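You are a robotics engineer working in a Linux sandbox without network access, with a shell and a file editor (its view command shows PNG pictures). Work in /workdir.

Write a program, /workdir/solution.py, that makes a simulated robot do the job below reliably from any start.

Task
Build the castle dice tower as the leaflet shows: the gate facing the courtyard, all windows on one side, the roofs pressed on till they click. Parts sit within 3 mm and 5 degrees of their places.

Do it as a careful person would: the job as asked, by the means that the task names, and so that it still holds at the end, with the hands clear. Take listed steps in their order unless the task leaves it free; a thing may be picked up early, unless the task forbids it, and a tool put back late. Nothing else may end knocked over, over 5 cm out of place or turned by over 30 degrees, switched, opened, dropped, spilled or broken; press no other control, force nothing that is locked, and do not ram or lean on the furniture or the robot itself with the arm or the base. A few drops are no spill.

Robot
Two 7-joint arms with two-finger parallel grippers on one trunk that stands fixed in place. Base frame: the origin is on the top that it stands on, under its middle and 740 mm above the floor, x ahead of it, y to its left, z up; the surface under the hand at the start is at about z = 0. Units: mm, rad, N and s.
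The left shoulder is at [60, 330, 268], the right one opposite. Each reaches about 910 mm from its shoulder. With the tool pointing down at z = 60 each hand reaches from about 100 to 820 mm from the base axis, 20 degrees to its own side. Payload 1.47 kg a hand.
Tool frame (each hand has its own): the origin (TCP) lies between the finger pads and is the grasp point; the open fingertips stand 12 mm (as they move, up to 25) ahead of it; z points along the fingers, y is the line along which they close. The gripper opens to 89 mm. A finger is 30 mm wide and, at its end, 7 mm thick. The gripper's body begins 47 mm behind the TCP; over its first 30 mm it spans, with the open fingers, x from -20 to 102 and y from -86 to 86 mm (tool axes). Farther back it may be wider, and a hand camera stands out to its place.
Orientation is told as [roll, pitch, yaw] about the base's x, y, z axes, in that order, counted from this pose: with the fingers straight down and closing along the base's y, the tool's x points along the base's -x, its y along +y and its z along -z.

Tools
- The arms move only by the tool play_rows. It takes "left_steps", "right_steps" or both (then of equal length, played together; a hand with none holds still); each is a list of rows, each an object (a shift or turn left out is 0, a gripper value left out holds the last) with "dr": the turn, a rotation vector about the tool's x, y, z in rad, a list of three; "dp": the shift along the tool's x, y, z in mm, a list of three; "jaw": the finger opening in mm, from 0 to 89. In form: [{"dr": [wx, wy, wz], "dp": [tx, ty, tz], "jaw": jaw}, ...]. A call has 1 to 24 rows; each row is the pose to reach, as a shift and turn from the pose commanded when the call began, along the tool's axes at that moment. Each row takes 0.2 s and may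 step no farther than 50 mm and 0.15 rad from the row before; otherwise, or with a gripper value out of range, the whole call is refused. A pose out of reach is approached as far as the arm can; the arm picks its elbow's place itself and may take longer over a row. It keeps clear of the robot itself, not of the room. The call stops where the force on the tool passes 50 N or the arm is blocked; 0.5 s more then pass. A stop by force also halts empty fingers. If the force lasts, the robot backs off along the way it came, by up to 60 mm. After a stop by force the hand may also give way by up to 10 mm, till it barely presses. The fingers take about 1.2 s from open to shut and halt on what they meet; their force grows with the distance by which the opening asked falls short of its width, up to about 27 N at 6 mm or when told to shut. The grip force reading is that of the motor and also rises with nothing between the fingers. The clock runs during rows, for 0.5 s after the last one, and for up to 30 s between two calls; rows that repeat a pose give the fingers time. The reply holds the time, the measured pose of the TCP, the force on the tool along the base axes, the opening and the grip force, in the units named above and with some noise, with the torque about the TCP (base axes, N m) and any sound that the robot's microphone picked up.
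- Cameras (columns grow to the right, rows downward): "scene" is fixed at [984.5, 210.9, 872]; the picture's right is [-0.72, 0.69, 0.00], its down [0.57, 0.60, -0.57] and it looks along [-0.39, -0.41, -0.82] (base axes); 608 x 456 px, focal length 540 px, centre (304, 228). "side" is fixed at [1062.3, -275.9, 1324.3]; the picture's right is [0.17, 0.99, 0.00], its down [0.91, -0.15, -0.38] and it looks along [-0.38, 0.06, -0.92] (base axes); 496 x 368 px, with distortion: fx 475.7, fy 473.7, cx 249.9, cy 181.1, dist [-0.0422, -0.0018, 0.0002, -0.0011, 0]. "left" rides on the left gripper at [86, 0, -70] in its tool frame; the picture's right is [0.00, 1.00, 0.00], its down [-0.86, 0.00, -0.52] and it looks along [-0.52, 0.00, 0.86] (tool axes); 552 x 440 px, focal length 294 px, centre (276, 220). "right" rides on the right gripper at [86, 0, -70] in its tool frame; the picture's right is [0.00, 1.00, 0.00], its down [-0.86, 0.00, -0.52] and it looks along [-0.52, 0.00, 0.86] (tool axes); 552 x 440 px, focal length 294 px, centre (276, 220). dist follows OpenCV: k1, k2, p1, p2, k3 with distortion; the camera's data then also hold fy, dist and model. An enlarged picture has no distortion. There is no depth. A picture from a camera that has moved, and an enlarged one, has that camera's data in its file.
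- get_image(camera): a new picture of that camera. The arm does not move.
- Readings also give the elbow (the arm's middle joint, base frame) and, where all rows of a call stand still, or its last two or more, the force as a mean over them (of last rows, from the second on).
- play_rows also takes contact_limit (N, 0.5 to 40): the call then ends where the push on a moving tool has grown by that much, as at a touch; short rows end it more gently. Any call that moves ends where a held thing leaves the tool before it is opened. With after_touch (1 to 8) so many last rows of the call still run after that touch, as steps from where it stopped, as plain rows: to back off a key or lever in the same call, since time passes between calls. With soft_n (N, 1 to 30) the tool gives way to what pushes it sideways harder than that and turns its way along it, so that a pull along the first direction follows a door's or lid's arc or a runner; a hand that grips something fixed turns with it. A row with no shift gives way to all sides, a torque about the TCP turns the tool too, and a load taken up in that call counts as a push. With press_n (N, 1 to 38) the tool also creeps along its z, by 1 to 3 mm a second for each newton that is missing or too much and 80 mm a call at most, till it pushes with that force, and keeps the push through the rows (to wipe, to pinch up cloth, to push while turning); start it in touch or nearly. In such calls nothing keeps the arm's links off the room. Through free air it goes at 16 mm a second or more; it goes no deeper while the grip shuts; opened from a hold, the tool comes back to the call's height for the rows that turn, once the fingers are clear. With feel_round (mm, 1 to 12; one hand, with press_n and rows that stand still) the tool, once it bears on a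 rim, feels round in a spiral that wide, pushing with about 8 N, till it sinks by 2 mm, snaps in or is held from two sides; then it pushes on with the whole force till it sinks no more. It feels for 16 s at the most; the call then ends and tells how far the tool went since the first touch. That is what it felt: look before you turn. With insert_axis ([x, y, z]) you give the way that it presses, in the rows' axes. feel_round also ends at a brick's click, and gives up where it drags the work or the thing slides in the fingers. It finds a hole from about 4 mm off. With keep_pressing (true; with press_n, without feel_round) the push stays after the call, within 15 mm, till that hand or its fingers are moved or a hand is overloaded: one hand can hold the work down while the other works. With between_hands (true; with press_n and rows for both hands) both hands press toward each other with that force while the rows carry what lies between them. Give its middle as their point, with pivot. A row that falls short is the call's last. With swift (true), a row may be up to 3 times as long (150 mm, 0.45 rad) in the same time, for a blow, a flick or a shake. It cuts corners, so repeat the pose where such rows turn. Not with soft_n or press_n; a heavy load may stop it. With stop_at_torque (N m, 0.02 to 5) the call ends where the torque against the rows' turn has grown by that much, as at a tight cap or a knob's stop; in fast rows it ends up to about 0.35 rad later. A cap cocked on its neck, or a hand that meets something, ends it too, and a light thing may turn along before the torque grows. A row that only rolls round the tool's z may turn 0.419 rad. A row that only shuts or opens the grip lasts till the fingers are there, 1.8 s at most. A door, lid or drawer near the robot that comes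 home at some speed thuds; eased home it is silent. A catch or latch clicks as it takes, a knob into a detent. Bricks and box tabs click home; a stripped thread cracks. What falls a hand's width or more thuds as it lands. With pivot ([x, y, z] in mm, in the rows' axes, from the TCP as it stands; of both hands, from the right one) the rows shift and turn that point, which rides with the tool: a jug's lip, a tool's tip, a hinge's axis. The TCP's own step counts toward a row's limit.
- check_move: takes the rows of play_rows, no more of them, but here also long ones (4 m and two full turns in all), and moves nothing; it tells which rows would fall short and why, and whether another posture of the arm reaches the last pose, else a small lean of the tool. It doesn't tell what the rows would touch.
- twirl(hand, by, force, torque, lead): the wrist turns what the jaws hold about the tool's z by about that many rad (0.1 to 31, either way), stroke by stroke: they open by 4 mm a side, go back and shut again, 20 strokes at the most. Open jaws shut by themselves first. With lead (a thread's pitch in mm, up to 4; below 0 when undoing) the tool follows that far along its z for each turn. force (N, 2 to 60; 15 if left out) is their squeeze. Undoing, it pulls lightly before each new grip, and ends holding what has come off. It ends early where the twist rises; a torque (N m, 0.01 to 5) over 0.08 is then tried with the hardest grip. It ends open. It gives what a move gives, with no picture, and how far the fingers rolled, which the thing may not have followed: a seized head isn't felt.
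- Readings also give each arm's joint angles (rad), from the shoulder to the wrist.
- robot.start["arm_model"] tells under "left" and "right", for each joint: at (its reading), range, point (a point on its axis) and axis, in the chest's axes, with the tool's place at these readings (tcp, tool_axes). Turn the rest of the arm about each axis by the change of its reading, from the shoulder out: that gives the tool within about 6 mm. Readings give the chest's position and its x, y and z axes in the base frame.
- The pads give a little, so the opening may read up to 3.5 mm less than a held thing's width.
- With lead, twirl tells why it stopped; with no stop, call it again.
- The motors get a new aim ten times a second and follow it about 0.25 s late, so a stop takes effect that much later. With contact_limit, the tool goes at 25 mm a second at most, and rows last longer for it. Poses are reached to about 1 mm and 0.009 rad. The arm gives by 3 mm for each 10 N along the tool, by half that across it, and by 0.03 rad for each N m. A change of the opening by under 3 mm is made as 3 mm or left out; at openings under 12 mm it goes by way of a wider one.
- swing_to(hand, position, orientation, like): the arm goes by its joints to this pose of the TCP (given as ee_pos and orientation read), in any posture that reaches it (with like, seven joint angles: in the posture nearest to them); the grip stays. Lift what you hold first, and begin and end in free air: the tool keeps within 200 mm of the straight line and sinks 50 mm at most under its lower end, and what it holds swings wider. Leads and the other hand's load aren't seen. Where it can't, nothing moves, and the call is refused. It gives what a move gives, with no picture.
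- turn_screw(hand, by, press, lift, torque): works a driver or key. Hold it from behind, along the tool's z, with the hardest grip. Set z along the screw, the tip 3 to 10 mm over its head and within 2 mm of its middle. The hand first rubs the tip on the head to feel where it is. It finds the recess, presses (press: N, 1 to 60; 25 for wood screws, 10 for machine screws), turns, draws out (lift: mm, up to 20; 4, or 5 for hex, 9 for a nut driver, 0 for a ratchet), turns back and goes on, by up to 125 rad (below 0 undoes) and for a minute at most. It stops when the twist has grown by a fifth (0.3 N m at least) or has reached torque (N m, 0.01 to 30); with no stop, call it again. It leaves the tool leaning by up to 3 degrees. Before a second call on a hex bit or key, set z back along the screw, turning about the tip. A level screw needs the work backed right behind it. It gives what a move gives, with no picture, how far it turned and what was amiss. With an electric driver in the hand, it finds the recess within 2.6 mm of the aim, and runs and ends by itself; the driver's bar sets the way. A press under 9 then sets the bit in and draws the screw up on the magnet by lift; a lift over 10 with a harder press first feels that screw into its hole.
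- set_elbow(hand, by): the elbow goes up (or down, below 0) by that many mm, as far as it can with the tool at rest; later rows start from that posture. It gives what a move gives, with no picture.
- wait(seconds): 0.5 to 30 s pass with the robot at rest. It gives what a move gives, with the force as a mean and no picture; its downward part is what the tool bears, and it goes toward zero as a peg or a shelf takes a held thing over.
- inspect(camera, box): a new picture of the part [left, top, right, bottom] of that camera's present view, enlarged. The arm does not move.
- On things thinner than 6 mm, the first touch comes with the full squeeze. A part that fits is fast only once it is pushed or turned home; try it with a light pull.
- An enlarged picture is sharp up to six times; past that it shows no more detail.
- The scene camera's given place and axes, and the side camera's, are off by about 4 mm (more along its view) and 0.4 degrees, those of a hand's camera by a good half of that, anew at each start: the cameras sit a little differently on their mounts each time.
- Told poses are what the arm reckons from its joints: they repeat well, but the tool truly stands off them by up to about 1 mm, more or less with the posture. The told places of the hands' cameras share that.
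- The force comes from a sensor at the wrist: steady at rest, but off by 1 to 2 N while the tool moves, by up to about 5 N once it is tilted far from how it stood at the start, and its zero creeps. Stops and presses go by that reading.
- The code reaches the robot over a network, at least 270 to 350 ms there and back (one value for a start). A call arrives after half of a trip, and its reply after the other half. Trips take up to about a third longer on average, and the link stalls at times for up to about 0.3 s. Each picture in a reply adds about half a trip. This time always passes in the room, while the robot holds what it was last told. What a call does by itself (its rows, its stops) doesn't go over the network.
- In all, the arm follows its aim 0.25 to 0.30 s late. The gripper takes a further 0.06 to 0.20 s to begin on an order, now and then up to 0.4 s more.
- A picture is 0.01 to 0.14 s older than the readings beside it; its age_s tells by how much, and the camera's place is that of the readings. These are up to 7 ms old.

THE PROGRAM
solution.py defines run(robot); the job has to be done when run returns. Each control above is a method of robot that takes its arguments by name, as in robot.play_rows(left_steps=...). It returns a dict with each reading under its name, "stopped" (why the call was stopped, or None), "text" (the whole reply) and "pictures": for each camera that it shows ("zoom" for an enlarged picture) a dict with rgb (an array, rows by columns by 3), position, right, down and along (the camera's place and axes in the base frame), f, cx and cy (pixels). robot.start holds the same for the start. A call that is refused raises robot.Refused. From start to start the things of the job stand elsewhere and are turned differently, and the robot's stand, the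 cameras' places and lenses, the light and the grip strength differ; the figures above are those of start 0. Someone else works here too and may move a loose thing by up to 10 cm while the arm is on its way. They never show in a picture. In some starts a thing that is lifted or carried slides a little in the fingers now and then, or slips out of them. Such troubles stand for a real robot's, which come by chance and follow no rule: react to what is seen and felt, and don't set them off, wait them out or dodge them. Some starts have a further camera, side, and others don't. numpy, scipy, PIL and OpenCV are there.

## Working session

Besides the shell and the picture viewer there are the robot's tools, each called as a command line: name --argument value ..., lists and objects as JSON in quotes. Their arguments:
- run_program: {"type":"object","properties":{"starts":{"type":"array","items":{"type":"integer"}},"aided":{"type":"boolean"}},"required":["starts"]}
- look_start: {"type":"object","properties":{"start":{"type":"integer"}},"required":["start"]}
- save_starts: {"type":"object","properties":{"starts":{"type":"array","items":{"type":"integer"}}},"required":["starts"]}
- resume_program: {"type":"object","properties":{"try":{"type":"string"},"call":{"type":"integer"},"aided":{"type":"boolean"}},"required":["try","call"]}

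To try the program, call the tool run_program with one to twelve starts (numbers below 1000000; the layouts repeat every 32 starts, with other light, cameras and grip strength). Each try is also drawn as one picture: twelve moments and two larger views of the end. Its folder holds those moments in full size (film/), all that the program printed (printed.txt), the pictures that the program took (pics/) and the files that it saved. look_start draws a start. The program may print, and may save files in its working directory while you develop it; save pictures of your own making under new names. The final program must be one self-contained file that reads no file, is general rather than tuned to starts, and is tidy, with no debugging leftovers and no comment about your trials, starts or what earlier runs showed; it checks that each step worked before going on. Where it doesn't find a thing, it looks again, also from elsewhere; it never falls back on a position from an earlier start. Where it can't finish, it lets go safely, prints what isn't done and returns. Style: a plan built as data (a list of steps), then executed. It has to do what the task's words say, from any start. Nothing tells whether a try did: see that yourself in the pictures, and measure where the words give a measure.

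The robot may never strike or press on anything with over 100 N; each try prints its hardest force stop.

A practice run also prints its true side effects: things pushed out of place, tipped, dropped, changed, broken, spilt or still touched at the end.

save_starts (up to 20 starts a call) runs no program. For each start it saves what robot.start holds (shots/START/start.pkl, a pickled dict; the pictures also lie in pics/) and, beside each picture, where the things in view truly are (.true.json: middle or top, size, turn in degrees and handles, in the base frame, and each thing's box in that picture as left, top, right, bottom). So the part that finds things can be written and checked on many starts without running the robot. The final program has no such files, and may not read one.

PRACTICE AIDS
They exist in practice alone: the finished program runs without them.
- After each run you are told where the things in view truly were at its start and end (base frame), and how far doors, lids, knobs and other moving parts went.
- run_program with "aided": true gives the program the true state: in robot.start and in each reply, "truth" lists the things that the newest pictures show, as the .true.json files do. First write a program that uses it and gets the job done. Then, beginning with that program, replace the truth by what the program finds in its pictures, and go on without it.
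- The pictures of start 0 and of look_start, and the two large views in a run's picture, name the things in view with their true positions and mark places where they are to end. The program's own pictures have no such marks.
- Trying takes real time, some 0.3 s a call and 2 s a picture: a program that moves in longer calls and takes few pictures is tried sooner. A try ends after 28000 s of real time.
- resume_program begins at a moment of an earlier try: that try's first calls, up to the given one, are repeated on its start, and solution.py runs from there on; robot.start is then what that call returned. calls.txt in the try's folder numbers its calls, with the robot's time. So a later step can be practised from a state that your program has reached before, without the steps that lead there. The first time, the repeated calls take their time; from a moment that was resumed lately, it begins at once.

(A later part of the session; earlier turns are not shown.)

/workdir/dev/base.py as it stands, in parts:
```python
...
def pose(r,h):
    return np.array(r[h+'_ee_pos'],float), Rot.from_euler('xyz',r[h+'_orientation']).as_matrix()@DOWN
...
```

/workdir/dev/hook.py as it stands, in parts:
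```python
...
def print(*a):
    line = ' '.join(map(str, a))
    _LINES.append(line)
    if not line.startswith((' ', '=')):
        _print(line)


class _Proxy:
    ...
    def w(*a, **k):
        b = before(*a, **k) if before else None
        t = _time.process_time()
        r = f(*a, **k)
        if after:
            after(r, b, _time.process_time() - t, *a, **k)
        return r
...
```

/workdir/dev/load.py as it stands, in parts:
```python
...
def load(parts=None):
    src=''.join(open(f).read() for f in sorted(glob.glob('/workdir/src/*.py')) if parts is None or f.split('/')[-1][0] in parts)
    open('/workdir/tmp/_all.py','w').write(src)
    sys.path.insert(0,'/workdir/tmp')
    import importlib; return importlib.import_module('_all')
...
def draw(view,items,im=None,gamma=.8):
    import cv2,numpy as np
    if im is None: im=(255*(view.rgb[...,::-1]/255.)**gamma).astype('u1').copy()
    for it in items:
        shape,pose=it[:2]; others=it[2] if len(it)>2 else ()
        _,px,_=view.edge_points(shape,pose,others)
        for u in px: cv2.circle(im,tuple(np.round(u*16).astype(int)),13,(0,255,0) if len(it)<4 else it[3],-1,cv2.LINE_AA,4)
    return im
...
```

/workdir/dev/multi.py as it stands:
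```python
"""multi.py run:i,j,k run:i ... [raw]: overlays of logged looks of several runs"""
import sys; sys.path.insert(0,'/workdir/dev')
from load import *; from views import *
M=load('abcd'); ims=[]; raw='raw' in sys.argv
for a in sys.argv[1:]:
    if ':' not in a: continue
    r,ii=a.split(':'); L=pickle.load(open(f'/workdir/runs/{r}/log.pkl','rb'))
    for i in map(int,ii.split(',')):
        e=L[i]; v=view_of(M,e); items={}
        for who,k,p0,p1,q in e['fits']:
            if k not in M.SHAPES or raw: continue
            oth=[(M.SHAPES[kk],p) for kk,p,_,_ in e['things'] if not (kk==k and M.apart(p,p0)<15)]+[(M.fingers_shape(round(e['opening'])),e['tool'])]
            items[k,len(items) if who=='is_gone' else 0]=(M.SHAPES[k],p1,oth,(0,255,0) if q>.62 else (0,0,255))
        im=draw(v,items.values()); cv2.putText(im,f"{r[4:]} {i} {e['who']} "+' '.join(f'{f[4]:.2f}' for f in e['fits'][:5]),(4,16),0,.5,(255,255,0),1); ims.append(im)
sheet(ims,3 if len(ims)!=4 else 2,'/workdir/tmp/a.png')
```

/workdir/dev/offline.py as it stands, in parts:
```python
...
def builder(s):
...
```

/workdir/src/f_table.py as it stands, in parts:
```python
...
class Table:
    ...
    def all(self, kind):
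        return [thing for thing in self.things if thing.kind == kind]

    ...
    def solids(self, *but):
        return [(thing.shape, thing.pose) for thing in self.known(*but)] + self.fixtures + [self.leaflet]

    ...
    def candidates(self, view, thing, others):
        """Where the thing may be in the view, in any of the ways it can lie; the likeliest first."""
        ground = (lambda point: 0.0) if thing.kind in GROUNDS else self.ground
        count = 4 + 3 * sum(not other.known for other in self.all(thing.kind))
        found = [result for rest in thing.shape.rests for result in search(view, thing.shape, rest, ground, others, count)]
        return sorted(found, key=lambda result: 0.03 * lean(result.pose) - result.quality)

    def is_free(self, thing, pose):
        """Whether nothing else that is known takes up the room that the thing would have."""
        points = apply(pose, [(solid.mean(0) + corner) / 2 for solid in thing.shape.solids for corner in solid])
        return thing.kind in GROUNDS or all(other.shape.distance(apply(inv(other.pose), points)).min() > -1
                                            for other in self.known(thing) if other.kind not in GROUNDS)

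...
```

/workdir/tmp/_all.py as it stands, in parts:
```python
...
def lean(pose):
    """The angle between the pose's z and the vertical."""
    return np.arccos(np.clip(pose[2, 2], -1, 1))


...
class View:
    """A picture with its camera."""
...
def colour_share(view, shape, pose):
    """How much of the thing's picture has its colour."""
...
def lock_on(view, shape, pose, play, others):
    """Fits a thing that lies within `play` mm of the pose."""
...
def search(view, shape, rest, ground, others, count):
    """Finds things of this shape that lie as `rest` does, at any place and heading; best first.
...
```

```bash
cd /workdir && cat > tmp/s1.py <<'E'
import sys; sys.path.insert(0,'dev')
from offline import *
def pic(run,n):
    f=glob.glob(f'/workdir/runs/{run}/pics/{n:03d}_*.png')[0]; d=json.load(open(f[:-3]+'json')); d['rgb']=cv2.imread(f)[...,::-1]; return d
b=builder(17); v=View(pic('023_start49',115))
t=b.all('short rampart')[0]; true=t.pose; t.known=False
others=b.solids()
for r in b.candidates(v,t,others): print(r.quality.round(2),r.pose[:3,3],lean(r.pose).round(1),b.is_free(t,r.pose))
r=lock_on(v,t.shape,true,4,others); print('true',r.quality,r.pose[:3,3],colour_share(v,t.shape,r.pose))
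im=np.hstack([draw(v,[(t.shape,r.pose,others)]),np.dstack([255*v.colour('tan')]*3).astype('u1')]); cv2.imwrite('tmp/a.png',cv2.resize(im,None,fx=1.6,fy=1.6))
E
OMP_NUM_THREADS=1 python tmp/s1.py
```

```text
0.84 [649.16 172.09   3.97] 0.0 True
0.54 [742.44 -29.01   2.45] 1.6 True
0.49 [653.82  42.9    4.  ] 0.0 False
0.53 [742.87 101.66   2.37] 1.6 True
0.46 [652.64  79.22   3.98] 0.0 False
0.48 [742.72  32.07   2.44] 1.6 True
0.46 [742.72  51.68   2.48] 1.6 True
0.46 [742.67   9.61   2.44] 1.6 True
0.38 [741.55   2.98   0.02] 0.0 True
0.35 [741.59  25.58  -0.03] 0.0 True
0.34 [740.04 -12.39   0.01] 0.0 True
0.23 [739.09 -26.67   0.  ] 0.0 True
0.27 [632.53  99.49   6.4 ] 1.6 False
0.25 [614.17  74.41   6.43] 1.6 False
true 0.8350538537589611 [649.16 172.1    3.97] 0.9309371458769177
```

View /workdir/tmp/a.png

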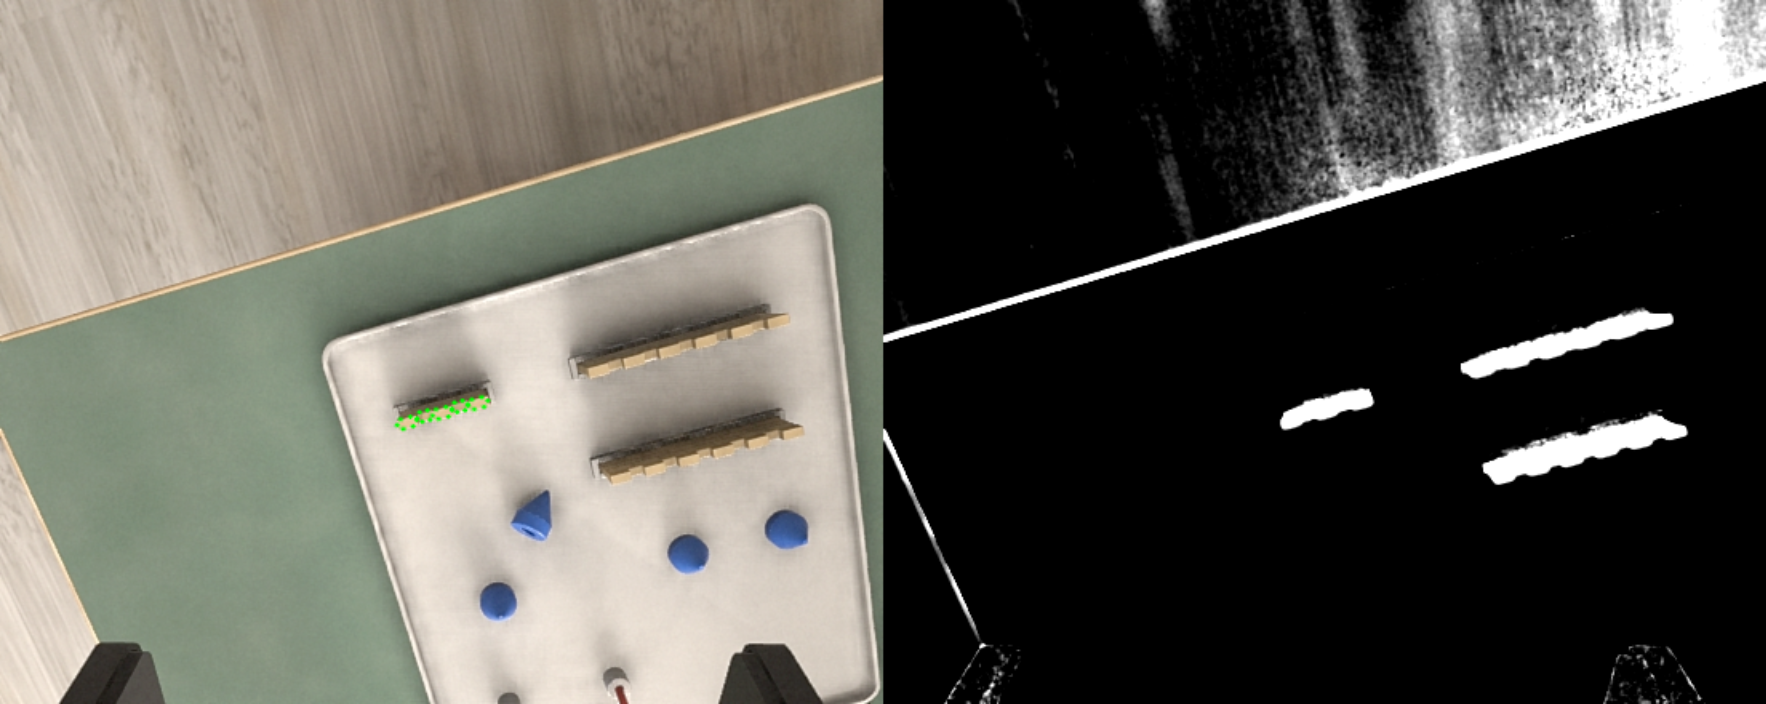

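```bash
cd /workdir && awk '/== short rampart/{f=1} f' runs/023_start46/dev.txt | cut -c1-170 | head -48; echo; awk '/== short rampart/{f=1} f' runs/023_start60/dev.txt | cut -c1-170 | head -48; grep "seen" runs/023_start{46,60}/dev.txt | grep -h "rampart" | cut -c1-120
```

```text
== short rampart  right c0.3 tilt 7>7 w4.5 from [268.08 296.36   3.98] h135.4 l0.0 to [494.96 -25.91   8.06] h140.8 l0.1 (0s)
    #67 t164 r play_ jaw<approach n1  p[465.8  -3.7 115.6] F[-0.1 -0.4  0. ] o16.4  
    #68 t169 r swing move<travel n1  p[269.9 294.6 101.4] F[ 0.  -0.4 -0.2] o16.4  
    #70 look 17 sight
      sight short rampart q0.91 d[-0.46 -0.61  0.66] r[ 0.09  0.1  -0.29]
      seen short rampart [268.84 296.47   4.64] h135.1 l0.1
    #71 t173 r play_ take<fetch n3  p[270.3 295.1  87.2] F[-0.2 -0.3  0.1] o16.4  
    #72 t176 r play_ take<fetch n13 {'contact_limit': 5} p[270.9 294.5  46.5] F[ 0.2 -0.6 -0.1] o16.4  
    #73 t178 r play_ jaw<take n1  p[270.9 294.6  46.7] F[-0.1 -0.6  0.1] o4.7  
    #74 t180 r play_ fetch<attempt n4  p[270.4 293.9 102.4] F[-0.1 -0.2  0.2] o4.7  
    #75 t182 r swing move<travel n1  p[497.2 -27.  135.1] F[ 0.2 -0.3 -0.1] o4.7  
    #76 t184 r play_ move<travel n3  p[496.5 -29.5 104.6] F[ 0.1 -0.2 -0.2] o4.7  
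    #78 look 18 mouth_seen
      measure_load short rampart q0.67 d[-1.12  0.29 -0.1 ] r[-0.05  0.69 -0.1 ]
      wide q0.58 d[-4.74  0.27  1.98] r[-0.11  1.55 -0.3 ]
      holds d[-1.12  0.29 -0.1 ] r[-0.05  0.69 -0.1 ] in tool [ 3.7   0.29 42.03]
      follow courtyard q0.97 d[-0.24 -0.45 -0.23] r[ 0.   -0.    0.02]
    #79 t189 r play_ dip_in<build_in n8 {'contact_limit': 4.0} p[495.  -29.6  76.6] F[ 0.  -0.6  0. ] o4.7  
         rel d[-1.37 -0.76 20.72] r[-4.27  2.22  0.27]
    #80 t191 r play_ aim<dip_in n5 {'contact_limit': 4.0} p[496.4 -29.2  62.2] F[-0.2 -0.1 -0.1] o4.7  
         rel d[-1.99 -1.46  6.28] r[-3.64  1.95  0.22]
    #81 t194 r play_ dip_in<build_in n17 {'contact_limit': 2.0} p[496.6 -28.9  57.3] F[-0.2 -0.6  0.2] o4.7  stopped in row 8 (right hand): the force on the tool changed 
         rel d[-1.95 -1.81  1.38] r[-3.65  1.94  0.34]
    #82 t196 r play_ dip_in<build_in n6 {'press_n': 3, 'insert_axis': [0.11, 0.07, 0.99]} p[496.4 -29.1  57.2] F[ 0.2 -0.5  3. ] o4.7  
         rel d[-1.92 -1.66  1.29] r[-3.81  1.94  0.2 ]
    #83 t198 r play_ dip_in<build_in n6 {'press_n': 3, 'insert_axis': [0.11, 0.08, 0.99]} p[494.6 -29.4  56.9] F[ 1.7 -0.5  2.9] o4.7  
         rel d[-0.76 -0.29  1.  ] r[-3.81  2.    0.2 ]
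    #84 t200 r play_ dip_in<build_in n6 {'press_n': 3, 'insert_axis': [0.1, 0.08, 0.99]} p[494.1 -29.8  56.9] F[ 2.9 -1.4  2.5] o4.7  
         rel d[-0.8   0.21  1.  ] r[-3.98  2.23  0.08]
    #85 t202 r play_ dip_in<build_in n6 {'press_n': 3, 'insert_axis': [0.1, 0.08, 0.99]} p[493.7 -30.2  56.8] F[ 3.2 -1.2  3.6] o4.7  
         rel d[-0.65  0.73  0.91] r[-4.04  2.12  0.06]
   in short rampart attempt 0 False d[-0.65  0.73  0.91] r[-4.04  2.12  0.06]
    #86 t204 r play_ build_in<fetch n8  p[490.8 -28.5 100. ] F[-0.3 -0.5 -0.3] o4.7  
    #88 look 19 mouth_seen
      measure_load short rampart q0.67 d[-0.05 -0.07  0.02] r[-0.16  0.16 -0.  ]
      wide q0.63 d[ 2.73  0.04 -1.39] r[ 0.11 -0.89  0.16]
      holds d[-0.05 -0.07  0.02] r[-0.16  0.16 -0.  ] in tool [ 3.74  0.22 42.  ]
      follow courtyard q0.98 d[0.04 0.54 0.12] r[-0.    0.   -0.08]
    #89 t209 r play_ dip_in<build_in n8 {'contact_limit': 4.0} p[498.  -27.4  75.5] F[ 0.  -0.5  0.1] o4.7  
         rel d[ 0.73  1.82 19.68] r[ 4.02 -2.42  0.17]
    #90 t211 r play_ aim<dip_in n5 {'contact_limit': 4.0} p[497.2 -26.3  62.3] F[-0.1 -0.9 -0.1] o4.7  
         rel d[1.68 1.38 6.44] r[ 3.86 -1.9   0.19]
    #91 t213 r play_ dip_in<build_in n17 {'contact_limit': 2.0} p[497.8 -25.7  56.2] F[ 0.5  0.2 -0.2] o4.7  stopped in row 9 (right hand): the force on the tool changed 
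         rel d[1.97 0.59 0.37] r[ 3.91 -2.42  0.21]
    #92 t215 r play_ dip_in<build_in n6 {'press_n': 3, 'insert_axis': [0.18, -0.06, 0.98]} p[498.5 -25.8  55.5] F[-0.2 -0.8  2.8] o4.7  
         rel d[ 1.45  0.22 -0.32] r[ 3.91 -2.53  0.21]
    #93 t217 r play_ dip_in<build_in n6 {'press_n': 3, 'insert_axis': [0.19, -0.06, 0.98]} p[499.  -26.   55.4] F[-1.3 -0.6  3.2] o4.7  
         rel d[ 1.07  0.22 -0.4 ] r[ 4.13 -2.71  0.14]

== short rampart  right c0.3 tilt 8>7 w4.5 from [268.5  296.65   3.95] h135.3 l0.0 to [ 397.61 -103.5     7.84] h127.0 l0.1 (0s)
    #67 t166 r play_ jaw<approach n1  p[374.5 -74.4 114.9] F[ 0.1  0.1 -0.1] o16.3  
    #68 t168 r swing move<travel n1  p[270.9 293.9 101.2] F[0.2 0.6 0.2] o16.3  
    #70 look 19 sight
      sight short rampart q0.88 d[-0.53 -0.07  0.14] r[-0.08  0.19  0.04]
      seen short rampart [268.93 296.32   4.09] h135.3 l0.2
    #71 t172 r play_ take<fetch n3  p[269.3 296.   86.3] F[ 0.1  0.2 -0.1] o16.3  
    #72 t176 r play_ take<fetch n12 {'contact_limit': 5} p[270.7 293.8  46.6] F[0.1 0.9 0. ] o16.3  
    #73 t177 r play_ jaw<take n1  p[270.7 293.9  46.7] F[0.2 0.8 0.1] o4.8  
    #74 t179 r play_ fetch<attempt n4  p[270.7 294.3 102.6] F[0.2 0.6 0. ] o4.8  
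    #75 t181 r swing move<travel n1  p[ 399.2 -106.4  135.5] F[0.3 0.9 0. ] o4.8  
    #76 t182 r play_ move<travel n3  p[ 399.  -106.1  104.9] F[0.3 0.7 0.1] o4.8  
    #78 look 20 mouth_seen
      measure_load short rampart q0.51 d[-0.38  0.14 -0.03] r[-0.27  0.25  0.15]
      wide q0.50 d[ 2.57  0.1  -1.79] r[-0.14 -0.37  0.44]
      holds d[-0.38  0.14 -0.03] r[-0.27  0.25  0.15] in tool [ 2.96  0.14 42.62]
      follow courtyard q0.96 d[-0.13 -0.13 -0.1 ] r[-0.   -0.   -0.04]
    #79 t187 r play_ dip_in<build_in n8 {'contact_limit': 4.0} p[ 398.3 -105.8   76.2] F[0.  0.7 0.2] o4.8  
         rel d[-1.63 -2.19 19.88] r[-4.19  2.78 -0.27]
    #80 t189 r play_ aim<dip_in n5 {'contact_limit': 4.0} p[ 397.9 -106.8   63.1] F[0.3 0.6 0.4] o4.8  
         rel d[-1.56 -1.32  6.79] r[-4.25  1.97  0.1 ]
    #81 t191 r play_ dip_in<build_in n18 {'contact_limit': 2.0} p[ 398.1 -106.8   57.2] F[0.4 0.9 0.3] o4.8  stopped in row 8 (right hand): the force on the tool changed 
         rel d[-1.68 -1.49  0.89] r[-4.25  1.97  0.1 ]
    #82 t193 r play_ dip_in<build_in n6 {'press_n': 3, 'insert_axis': [0.1, 0.08, 0.99]} p[ 396.8 -106.5   56.9] F[ 0.4 -0.7  4.9] o4.8  
         rel d[-0.57 -0.59  0.59] r[-4.19  1.85  0.21]
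    #83 t195 r play_ dip_in<build_in n6 {'press_n': 3, 'insert_axis': [0.1, 0.08, 0.99]} p[ 396.1 -106.8   57.3] F[ 3.  -1.3  2.6] o4.8  
         rel d[-0.66 -0.02  1.  ] r[-4.42  2.2  -0.03]
    #84 t197 r play_ dip_in<build_in n6 {'press_n': 3, 'insert_axis': [0.1, 0.08, 0.99]} p[ 395.6 -106.8   57.3] F[ 2.7 -3.4  4.8] o4.8  
         rel d[-0.31  0.46  0.99] r[-4.31  2.14 -0.02]
    #85 t199 r play_ dip_in<build_in n6 {'press_n': 3, 'insert_axis': [0.1, 0.08, 0.99]} p[ 392.8 -106.    57.5] F[1.2 0.1 3.5] o4.8  
         rel d[2.15 2.22 1.19] r[-4.31  1.96  0.2 ]
   in short rampart attempt 0 False d[2.15 2.22 1.19] r[-4.31  1.96  0.2 ]
    #86 t202 r play_ build_in<fetch n8  p[ 392.4 -105.2  101.8] F[ 0.2  1.1 -0.2] o4.8  
    #88 look 21 mouth_seen
      measure_load short rampart q0.59 d[0.05 0.16 0.01] r[ 0.1   0.07 -0.09]
      wide q0.47 d[-3.55  0.11  2.07] r[-0.09  1.26  0.07]
      holds d[0.05 0.16 0.01] r[ 0.1   0.07 -0.09] in tool [ 2.92  0.3  42.61]
      follow courtyard q0.97 d[0.02 0.13 0.03] r[-0.   -0.   -0.03]
    #89 t205 r play_ dip_in<build_in n8 {'contact_limit': 4.0} p[ 395.1 -105.    93.9] F[0.3 0.7 0.1] o4.8  stopped in row 4 (right hand): the force on the tool changed b
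         rel d[ 2.87  2.6  37.51] r[-0.68  0.43  0.1 ]
   in short rampart attempt 1 False d[ 2.87  2.6  37.51] r[-0.68  0.43  0.1 ]
    #90 t208 r play_ build_in<fetch n8  p[ 395.5 -104.5  139.8] F[0.  0.6 0. ] o4.8  
    #92 look 22 mouth_seen
      measure_load short rampart q0.52 d[-0.13 -0.12 -0.01] r[0.05 0.08 0.02]
      wide q0.48 d[ 2.76 -0.03 -1.63] r[ 0.15 -0.95  0.09]
      holds d[-0.13 -0.12 -0.01] r[0.05 0.08 0.02] in tool [ 3.05  0.18 42.6 ]
      follow courtyard q0.97 d[ 0.22 -0.23  0.07] r[0.   0.   0.07]
    #93 t214 r play_ dip_in<build_in n15 {'contact_limit': 4.0} p[ 398.4 -107.3   76.3] F[ 0.2  0.7 -0.1] o4.8  
runs/023_start46/dev.txt:      seen long rampart [326.19 160.89   4.06] h135.0 l0.0
runs/023_start46/dev.txt:      seen long rampart [352.79 211.88   4.06] h135.1 l0.2
runs/023_start46/dev.txt:      seen short rampart [268.08 296.36   3.98] h135.4 l0.0
runs/023_start46/dev.txt:      seen short rampart [268.84 296.47   4.64] h135.1 l0.1
runs/023_start46/dev.txt:      seen short rampart [250.76  54.76   3.48] h-179.9 l0.1
runs/023_start46/dev.txt:      seen long rampart [353.42 212.33   3.79] h135.0 l0.0
runs/023_start46/dev.txt:      seen long rampart [314.01 173.61   3.8 ] h135.2 l0.0
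runs/023_start46/dev.txt:      seen long rampart [314.17 173.25   3.76] h135.1 l0.1
runs/023_start60/dev.txt:      seen long rampart [314.48 173.15   4.1 ] h134.7 l0.0
runs/023_start60/dev.txt:      seen long rampart [353.03 212.33   3.45] h135.0 l0.2
runs/023_start60/dev.txt:      seen short rampart [268.5  296.65   3.95] h135.3 l0.0
runs/023_start60/dev.txt:      seen short rampart [268.93 296.32   4.09] h135.3 l0.2
runs/023_start60/dev.txt:      seen short rampart [246.35  46.37   4.03] h-179.9 l0.1
runs/023_start60/dev.txt:      seen long rampart [352.84 212.2    4.14] h135.4 l0.3
runs/023_start60/dev.txt:      seen long rampart [313.98 172.72   3.65] h135.2 l0.1
```

```bash
cd /workdir && python dev/multi.py 023_start46:17,18,19 023_start60:19,20,21
```

```text
(no output)
```

View /workdir/tmp/a.png

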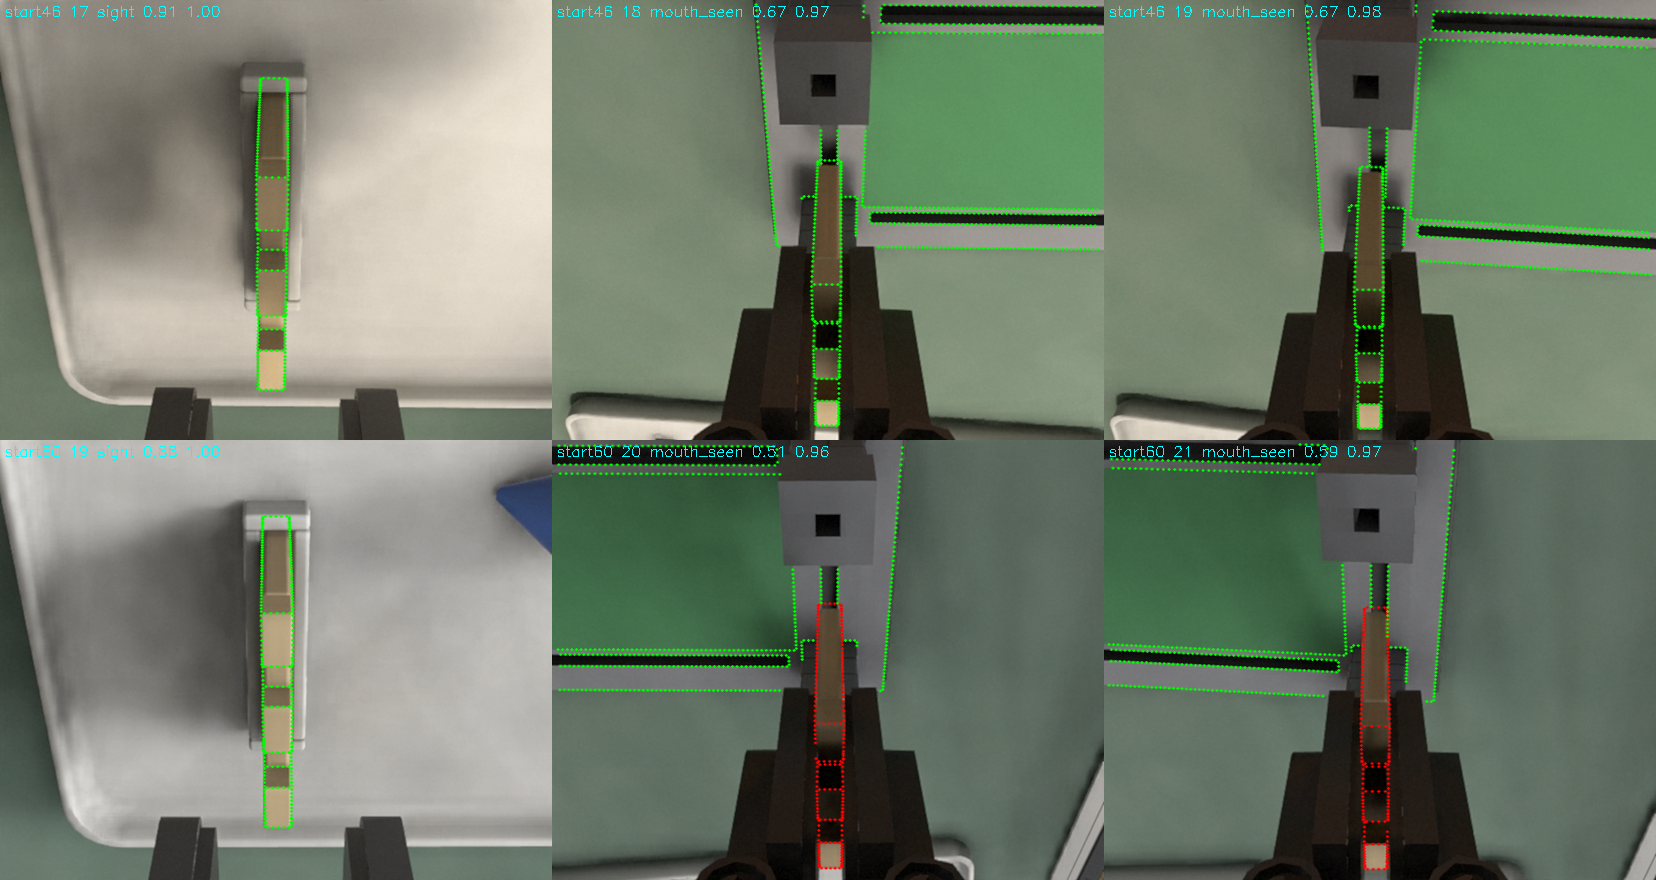

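```bash
cd /workdir && awk '/== short rampart/{f=1} f' runs/023_start46/dev.txt | cut -c1-150 | sed -n 44,150p | grep -v "^      [a-z]"
```

```text
         rel d[1.97 0.59 0.37] r[ 3.91 -2.42  0.21]
    #92 t215 r play_ dip_in<build_in n6 {'press_n': 3, 'insert_axis': [0.18, -0.06, 0.98]} p[498.5 -25.8  55.5] F[-0.2 -0.8  2.8] o4.7  
         rel d[ 1.45  0.22 -0.32] r[ 3.91 -2.53  0.21]
    #93 t217 r play_ dip_in<build_in n6 {'press_n': 3, 'insert_axis': [0.19, -0.06, 0.98]} p[499.  -26.   55.4] F[-1.3 -0.6  3.2] o4.7  
         rel d[ 1.07  0.22 -0.4 ] r[ 4.13 -2.71  0.14]
    #94 t219 r play_ dip_in<build_in n6 {'press_n': 3, 'insert_axis': [0.19, -0.06, 0.98]} p[499.8 -26.1  55.3] F[-3.4 -1.8  3. ] o4.7  
         rel d[ 0.47  0.   -0.47] r[ 4.41 -2.83  0.2 ]
    #95 t222 r play_ dip_in<build_in n6 {'press_n': 3, 'insert_axis': [0.19, -0.07, 0.98]} p[500.6 -26.7  55.2] F[-4.  -2.2  3.4] o5.2  
         rel d[-0.53  0.05 -0.57] r[ 4.52 -2.83  0.22]
   in short rampart attempt 1 False d[-0.53  0.05 -0.57] r[ 4.52 -2.83  0.22]
    #96 t224 r play_ build_in<fetch n8  p[501.9 -25.6 100.9] F[ 0.  -0.4 -0.1] o4.7  
    #98 look 20 mouth_seen
    #99 t229 r play_ dip_in<build_in n8 {'contact_limit': 4.0} p[495.2 -29.1  76.4] F[-0.2 -0.6 -0.2] o4.7  
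         rel d[-1.38 -1.08 20.18] r[-4.08  2.42 -0.05]
    #100 t230 r play_ aim<dip_in n5 {'contact_limit': 4.0} p[497.1 -28.3  62.8] F[-0.2 -0.3 -0.3] o4.7  
         rel d[-1.75 -2.28  6.55] r[-3.28  1.63 -0.09]
    #101 t232 r play_ aim<dip_in n3 {'contact_limit': 4.0} p[495.5 -28.3  63.3] F[-0.3 -0.5 -0.2] o4.7  
         rel d[-1.45 -1.95  7.08] r[-4.22  2.92  0.47]
    #102 t234 r play_ dip_in<build_in n18 {'contact_limit': 2.0} p[495.9 -28.8  57.2] F[-0.1 -0.4  0.4] o4.7  stopped in row 9 (right hand): the force
         rel d[-1.69 -1.67  0.97] r[-4.04  2.4   0.47]
    #103 t236 r play_ dip_in<build_in n6 {'press_n': 3, 'insert_axis': [0.1, 0.08, 0.99]} p[495.6 -29.   57.1] F[ 0.3 -0.4  3. ] o4.7  
         rel d[-1.53 -1.46  0.88] r[-4.2   2.31 -0.07]
    #104 t238 r play_ dip_in<build_in n6 {'press_n': 3, 'insert_axis': [0.1, 0.08, 0.99]} p[494.6 -28.8  57.2] F[ 1.  -0.5  2.4] o4.7  
         rel d[-0.72 -1.07  0.99] r[-4.31  2.43 -0.19]
    #105 t241 r play_ dip_in<build_in n6 {'press_n': 3, 'insert_axis': [0.1, 0.08, 0.99]} p[493.9 -29.7  57.3] F[ 3.2 -1.1  2.2] o4.7  
         rel d[-0.81  0.2   1.08] r[-4.14  2.53  0.06]
    #106 t243 r play_ dip_in<build_in n6 {'press_n': 3, 'insert_axis': [0.1, 0.08, 0.99]} p[493.4 -30.   57.4] F[ 2.1 -2.5  3.9] o4.7  
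         rel d[-0.61  0.83  1.18] r[-4.03  2.53  0.08]
   in short rampart attempt 2 False d[-0.61  0.83  1.18] r[-4.03  2.53  0.08]
    #107 t245 r play_ build_in<fetch n8  p[489.7 -29.3 100.1] F[-0.2 -0.6 -0.3] o4.7  
    #109 look 21 mouth_seen
    #110 t249 r play_ dip_in<build_in n8 {'contact_limit': 4.0} p[491.6 -28.7  94.7] F[-0.4 -0.7 -0.3] o4.7  stopped in row 3 (right hand): the force 
         rel d[ 2.51  2.4  38.73] r[-1.7   0.84  0.39]
   in short rampart attempt 3 False d[ 2.51  2.4  38.73] r[-1.7   0.84  0.39]
    #111 t251 r play_ build_in<fetch n8  p[491.3 -28.9 140.4] F[ 0.  -0.8 -0.5] o4.7  
fetch: the short rampart does not go into its place
    #112 t254 r swing move<travel n1  p[255.5  55.  101.4] F[-0.1 -0.2 -0.6] o4.7  
    #114 look 22 set_down
    #115 t260 r play_ aim<set_down n11 {'contact_limit': 4.0} p[254.9  56.2  61.1] F[-0.3 -0.6 -0.2] o4.7  
    #116 t261 r play_ aim<set_down n3 {'contact_limit': 4.0} p[254.4  55.3  60.9] F[-0.2 -0.3 -0.1] o4.7  
    #117 t263 r play_ aim<set_down n3 {'contact_limit': 4.0} p[255.6  55.1  61.1] F[-0.1 -0.8  0. ] o4.7  
    #118 t267 r play_ set_down<let_go n23 {'contact_limit': 2} p[254.7  55.3  47. ] F[-0.5 -0.3  0.7] o4.7  stopped in row 17 (right hand): the force 
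    #119 t268 r play_ jaw<release n1  p[254.6  55.3  46.9] F[-0.4 -0.4  0. ] o12.0  
    #120 t270 r play_ release<set_down n4  p[254.1  55.  101.4] F[-0.6 -0.5 -0.3] o12.0  
    #121 t272 r swing move<travel n1  p[492.1 -59.1 285.3] F[-0.3 -0.2 -0.2] o12.0  
    #122 t275 r play_ jaw<hover_over n1  p[491.9 -58.7 284.9] F[-0.5 -0.1 -0.2] o88.4  
    #124 look 23 check
   snapshot 124
== short rampart  right c0.1 tilt 0>0 w4.5 from [253.05  54.9    4.  ] h-0.0 l0.0 to [494.95 -25.85   8.06] h141.0 l0.1 (0s)
    #125 t279 r play_ jaw<approach n1  p[491.9 -58.7 284.8] F[-0.2 -0.1 -0.3] o16.4  
    #126 t281 r swing move<travel n1  p[253.   54.9 101.1] F[ 0.  -0.2  0.1] o16.4  
    #128 look 24 sight
    #129 t284 r play_ take<fetch n3  p[250.1  54.8  86.3] F[-0.3 -0.4 -0.4] o16.4  
    #130 t288 r play_ take<fetch n12 {'contact_limit': 5} p[250.4  55.6  46.7] F[-0.3 -0.4  0. ] o16.4  
    #131 t289 r play_ jaw<take n1  p[250.4  55.6  46.7] F[-0.3 -0.2 -0.3] o4.7  
    #132 t291 r play_ fetch<attempt n4  p[250.6  55.1 101.5] F[-0.4 -0.3 -0.3] o4.7  
    #133 t295 r swing move<travel n1  p[495.4 -25.9 136.6] F[-0.8 -0.1  0.2] o4.7  
    #134 t297 r play_ move<travel n3  p[494.4 -26.1 106.3] F[-0.3 -0.1  0. ] o4.7  
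    #136 look 25 mouth_seen
    #137 t302 r play_ dip_in<build_in n9 {'contact_limit': 4.0} p[494.2 -27.1  76.6] F[-0.2 -0.5 -0.2] o4.7  
         rel d[-1.05 -1.63 19.76] r[-3.89  1.5   0.05]
    #138 t304 r play_ aim<dip_in n5 {'contact_limit': 4.0} p[494.6 -27.   63.6] F[-0.5 -0.1 -0.1] o4.7  
         rel d[-1.68 -2.11  6.78] r[-4.12  2.02  0.07]
    #139 t306 r play_ dip_in<build_in n18 {'contact_limit': 2.0} p[495.  -27.1  57.3] F[-0.1  0.   0.3] o4.7  stopped in row 8 (right hand): the force
         rel d[-2.05 -2.27  0.48] r[-4.12  2.02  0.07]
    #140 t308 r play_ dip_in<build_in n6 {'press_n': 3} p[494.3 -27.2  56.9] F[ 0.1 -1.1  3.9] o4.7  
         rel d[-1.58 -1.83  0.09] r[-4.23  2.02 -0.05]
    #141 t310 r play_ dip_in<build_in n6 {'press_n': 3} p[492.1 -27.4  51.3] F[ 0.  -0.1  0.1] o4.7  
         rel d[ 0.02 -0.2  -5.51] r[-4.12  2.02  0.07]
    #142 t313 r play_ dip_in<build_in n10 {'press_n': 4} p[495.3 -25.9  50.8] F[-1.1 -1.   2.2] o4.7  
         rel d[ 0.03  0.08 -6.14] r[ 0.47 -0.05  0.09]
   in short rampart attempt 0 True d[ 0.03  0.08 -6.14] r[ 0.47 -0.05  0.09]
    #143 t315 r play_ jaw<release n1  p[495.5 -25.9  48.9] F[-0.3 -0.3 -0.3] o12.0  
    #144 t316 r play_ release<build_in n4  p[495.4 -26.4 103.9] F[-0.3 -0.4 -0.4] o12.0  
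    #146 look 26 confirm
   snapshot 146
== long rampart  right c0.0 tilt 0>0 w4.5 from [352.79 211.88   4.06] h135.1 l0.2 to [483.82 -96.69   7.7 ] h-129.1 l0.1 (0s)
    #147 t324 r swing move<travel n1  p[352.3 212.1 101.4] F[-0.4 -0.1 -0.7] o12.0  
    #149 look 27 sight
    #150 t327 r play_ take<fetch n3  p[353.  212.5  86.5] F[-0.3 -0.4 -0.1] o16.1  
    #151 t330 r play_ take<fetch n12 {'contact_limit': 5} p[353.9 212.4  46.8] F[-0.1 -0.4  0. ] o16.1  
    #152 t332 r play_ jaw<take n1  p[353.9 212.3  46.8] F[-0.4 -0.7  0. ] o4.7  
    #153 t333 r play_ fetch<attempt n4  p[354.  212.5 101.7] F[-0.8 -0.5 -0.4] o4.7  
```

```bash
cd /workdir && cat > tmp/st.py <<'E'
import re,glob,pickle,numpy as np,sys
np.set_printoptions(precision=1,suppress=True,linewidth=200)
R={}
for d in sorted(sum([glob.glob(f'runs/{r}_start*') for r in sys.argv[1:]],[])):
    try: L=pickle.load(open(d+'/log.pkl','rb')); T=open(d+'/dev.txt').read().split('\n')
    except Exception: continue
    for l in T:
        if l.startswith('== ') and ' to ' in l: h=np.radians(float(re.search(r'to \[.*?\] h(\S+)',l)[1])); tilt=re.search(r'tilt \d+>(\d+)',l)[1]
        m=re.search(r'look (\d+) mouth_seen',l)
        if m: e=L[int(m[1])]
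        m=re.match(r'   in (.*) attempt (\d) True d\[(.*?)\]',l)
        if m:
            v=np.array(m[3].split(),float); w=np.array([np.cos(h)*v[0]-np.sin(h)*v[1],np.sin(h)*v[0]+np.cos(h)*v[1]])
            r=e['pose'][:2,0]/np.linalg.norm(e['pose'][:2,0]); c=np.array([-r[1],r[0]])
            R.setdefault(m[1],[]).append(f"{d[-2:]}:t{tilt}a{m[2]}({w@c:.1f},{w@r:.1f},{v[2]:.1f})")
for k,v in R.items(): print(k,' '.join(v))
E
python tmp/st.py 017 023
```

```text
pillar 33:t0a0(-0.4,0.5,-6.0) 33:t0a0(0.2,0.3,-6.0) 34:t0a0(0.1,-0.7,-6.1) 34:t0a0(-0.5,-0.0,-6.2) 36:t0a0(-0.5,0.3,-6.0) 36:t0a0(-0.6,0.1,-6.8) 39:t0a0(-0.5,0.7,-7.6) 39:t0a0(-0.4,0.6,-6.2) 46:t0a0(-0.1,0.1,-7.0) 46:t0a0(0.2,-1.1,-7.2) 49:t0a0(-1.2,0.1,-8.3) 49:t0a0(0.1,0.1,-6.5) 57:t0a0(-0.2,0.1,-6.4) 57:t0a0(-0.1,0.5,-6.5) 63:t0a0(0.2,-0.5,-6.2) 63:t0a0(-0.6,0.5,-6.8) 33:t0a0(-0.7,-0.0,-6.8) 33:t0a0(0.1,0.7,-6.3) 36:t0a0(-0.3,-0.6,-6.7) 36:t0a0(-0.2,0.1,-6.8) 46:t0a0(-0.1,0.1,-6.8) 46:t0a0(-0.3,-0.2,-6.0) 51:t0a0(-0.1,0.2,-6.0) 51:t0a0(0.2,-0.5,-6.7) 57:t0a0(0.0,-0.8,-6.3) 57:t0a0(-0.8,0.5,-6.0) 60:t0a0(-0.3,-0.2,-6.3) 60:t0a0(-0.4,-0.0,-6.5) 62:t0a0(-0.9,0.4,-7.2) 62:t0a0(-0.5,-0.2,-6.6)
short rampart 33:t8a0(0.5,0.1,-5.9) 34:t0a0(0.4,-0.2,-5.4) 39:t7a0(0.5,0.4,-6.7) 46:t7a0(0.7,0.0,-5.5) 63:t0a0(0.4,0.1,-5.7) 33:t8a0(0.1,-0.2,-6.3) 36:t0a0(0.4,-0.6,-6.3) 46:t0a0(0.0,-0.1,-6.1) 51:t8a0(-1.1,-0.3,-7.0) 57:t0a0(0.8,0.1,-5.5) 60:t0a0(1.0,-0.4,-5.7) 62:t0a0(1.0,-0.1,-6.3)
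long rampart 33:t0a0(1.4,-0.7,-6.0) 33:t0a0(0.5,-0.2,-6.2) 34:t0a0(-0.1,0.3,-6.3) 34:t0a0(0.9,-0.7,-5.9) 39:t0a0(0.1,0.6,-5.8) 39:t0a0(-0.2,0.3,-6.4) 46:t0a1(-0.0,-0.1,-6.2) 46:t0a0(0.2,0.0,-6.6) 63:t0a0(1.1,0.2,-6.0) 63:t15a0(-0.4,-0.1,-6.3) 33:t0a0(0.6,-0.4,-5.5) 33:t8a0(-0.2,0.3,-5.9) 36:t7a0(-0.4,0.5,-6.0) 36:t0a0(0.8,0.3,-6.5) 46:t0a0(-0.0,0.2,-6.2) 46:t0a0(-1.0,0.6,-6.6) 51:t0a0(0.9,0.0,-6.5) 51:t0a0(0.3,-0.0,-6.0) 57:t0a0(0.9,-0.0,-6.0) 57:t0a0(-0.5,0.7,-6.6) 60:t0a0(0.9,0.3,-5.6) 60:t0a0(0.1,-0.0,-6.4) 62:t0a0(0.4,0.1,-6.3) 62:t8a0(-0.1,0.1,-6.5)
gatehouse 33:t0a0(-0.2,-0.7,-5.7) 34:t0a0(-0.4,0.0,-6.2) 39:t0a0(0.4,0.5,-6.3) 46:t0a0(-0.3,-0.1,-6.0) 63:t0a0(0.1,-0.4,-5.2) 33:t0a0(-0.4,-0.3,-6.2) 36:t7a0(0.4,0.1,-6.1) 46:t0a0(0.1,0.2,-5.9) 51:t0a0(-0.3,-0.7,-6.2) 57:t0a0(-0.3,-0.1,-6.0) 60:t0a0(0.4,0.2,-5.8) 62:t0a0(0.1,-0.4,-5.8)
beige storey 33:t7a0(0.7,-0.4,-6.3) 34:t0a0(-0.1,0.9,-6.3) 39:t0a0(0.2,-0.0,-6.5) 46:t15a0(0.5,-0.3,-5.9) 63:t0a0(0.5,0.3,-5.9) 33:t7a0(0.4,0.3,-6.1) 36:t0a0(1.0,0.0,-6.1) 46:t15a0(0.4,-0.7,-5.9) 51:t8a0(-0.2,1.0,-6.3) 57:t0a0(0.1,0.1,-6.3) 60:t0a0(0.2,0.3,-6.2) 62:t0a0(0.7,0.1,-6.2)
purple storey 33:t0a0(-0.7,-0.5,-6.2) 34:t0a0(-0.6,-1.6,-6.7) 39:t0a0(-0.5,-1.5,-6.3) 46:t0a0(-1.0,-1.0,-6.2) 63:t0a0(-0.0,-0.5,-6.1) 33:t0a0(-1.0,-0.4,-6.6) 36:t7a0(1.1,0.9,-6.0) 46:t0a0(0.6,0.2,-6.0) 51:t0a0(-0.9,-0.5,-6.4) 57:t0a0(-1.1,-1.0,-6.1) 60:t0a0(-0.6,0.8,-6.5) 62:t0a0(0.8,0.2,-6.2)
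crown 33:t0a0(0.7,-0.2,-6.5) 34:t0a0(-0.2,1.0,-6.2) 39:t0a0(0.9,-0.1,-6.6) 46:t0a0(0.3,-0.7,-6.3) 63:t0a0(-0.9,1.0,-6.5) 33:t0a0(1.6,-0.8,-6.7) 36:t0a0(-0.0,1.1,-6.5) 46:t0a0(-0.6,1.2,-6.0) 51:t0a0(0.5,-0.9,-6.7) 57:t0a0(0.1,0.6,-6.7) 60:t0a0(0.5,-0.6,-6.5) 62:t0a0(0.5,-0.4,-6.5)
roof 33:t90a0(-0.2,-0.3,-3.9) 34:t75a0(-0.4,0.1,-5.0) 34:t0a0(1.0,-1.0,-3.6) 34:t0a0(0.5,0.8,-4.4) 34:t0a0(0.3,-0.0,-4.4) 39:t67a0(-0.6,1.0,-4.7) 39:t0a1(-0.1,-1.0,-4.1) 39:t0a0(0.9,0.5,-4.2) 39:t0a0(0.7,-0.0,-4.3) 46:t60a0(0.2,0.2,-4.7) 46:t90a0(0.2,0.2,-4.6) 46:t0a0(0.1,0.4,-4.5) 46:t0a0(0.7,0.2,-3.8) 63:t67a0(-0.6,-0.3,-4.8) 63:t67a1(0.9,-0.1,-4.7) 63:t0a0(0.4,0.7,-3.9) 63:t15a0(1.9,0.2,-4.2) 33:t83a0(-0.1,-0.0,-4.1) 33:t0a1(0.2,0.7,-4.1) 36:t97a0(-1.0,-0.6,-4.5) 36:t75a1(0.2,0.2,-3.9) 36:t0a0(0.2,0.6,-4.5) 36:t8a0(0.8,0.6,-4.8) 46:t60a1(1.1,0.4,-4.9) 46:t90a0(-0.2,-0.1,-4.9) 46:t15a0(0.5,-0.4,-4.4) 46:t0a0(0.7,-0.3,-4.2) 51:t98a0(-0.6,-0.6,-5.2) 51:t82a3(-0.5,-0.8,-4.1) 51:t15a3(1.0,-0.5,-4.1) 51:t0a0(0.0,-0.9,-4.2) 57:t75a0(-0.5,0.4,-4.5) 57:t68a0(-0.1,0.6,-4.6) 60:t75a3(-0.8,-0.6,-4.2) 60:t75a1(-0.4,0.0,-3.8) 60:t15a1(0.6,-0.4,-4.4) 60:t0a0(0.8,-0.1,-5.1) 62:t112a0(0.0,-0.9,-4.1) 62:t7a0(2.2,-0.2,-3.5) 62:t0a3(0.3,1.0,-4.7) 62:t0a1(0.3,0.1,-3.7)
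red pennant 34:t0a0(-0.0,-0.4,-14.3) 39:t0a0(0.2,0.6,-14.6) 46:t0a0(0.5,0.5,-13.9) 63:t0a1(-0.1,0.3,-13.5) 36:t0a0(-0.2,-0.5,-13.5) 51:t0a5(0.2,-0.5,-13.8) 60:t0a0(-0.1,0.2,-14.4) 60:t0a0(-0.0,0.4,-13.4) 62:t0a0(0.0,0.5,-14.1)
yellow pennant 34:t0a0(0.2,0.1,-13.8) 39:t0a0(-0.1,0.4,-14.5) 63:t0a1(-0.5,0.1,-13.3) 36:t0a1(-0.2,-0.6,-15.3) 60:t37a0(-0.6,-0.4,-14.2) 60:t0a0(0.6,0.1,-14.3) 62:t7a0(0.1,0.6,-13.9)
```

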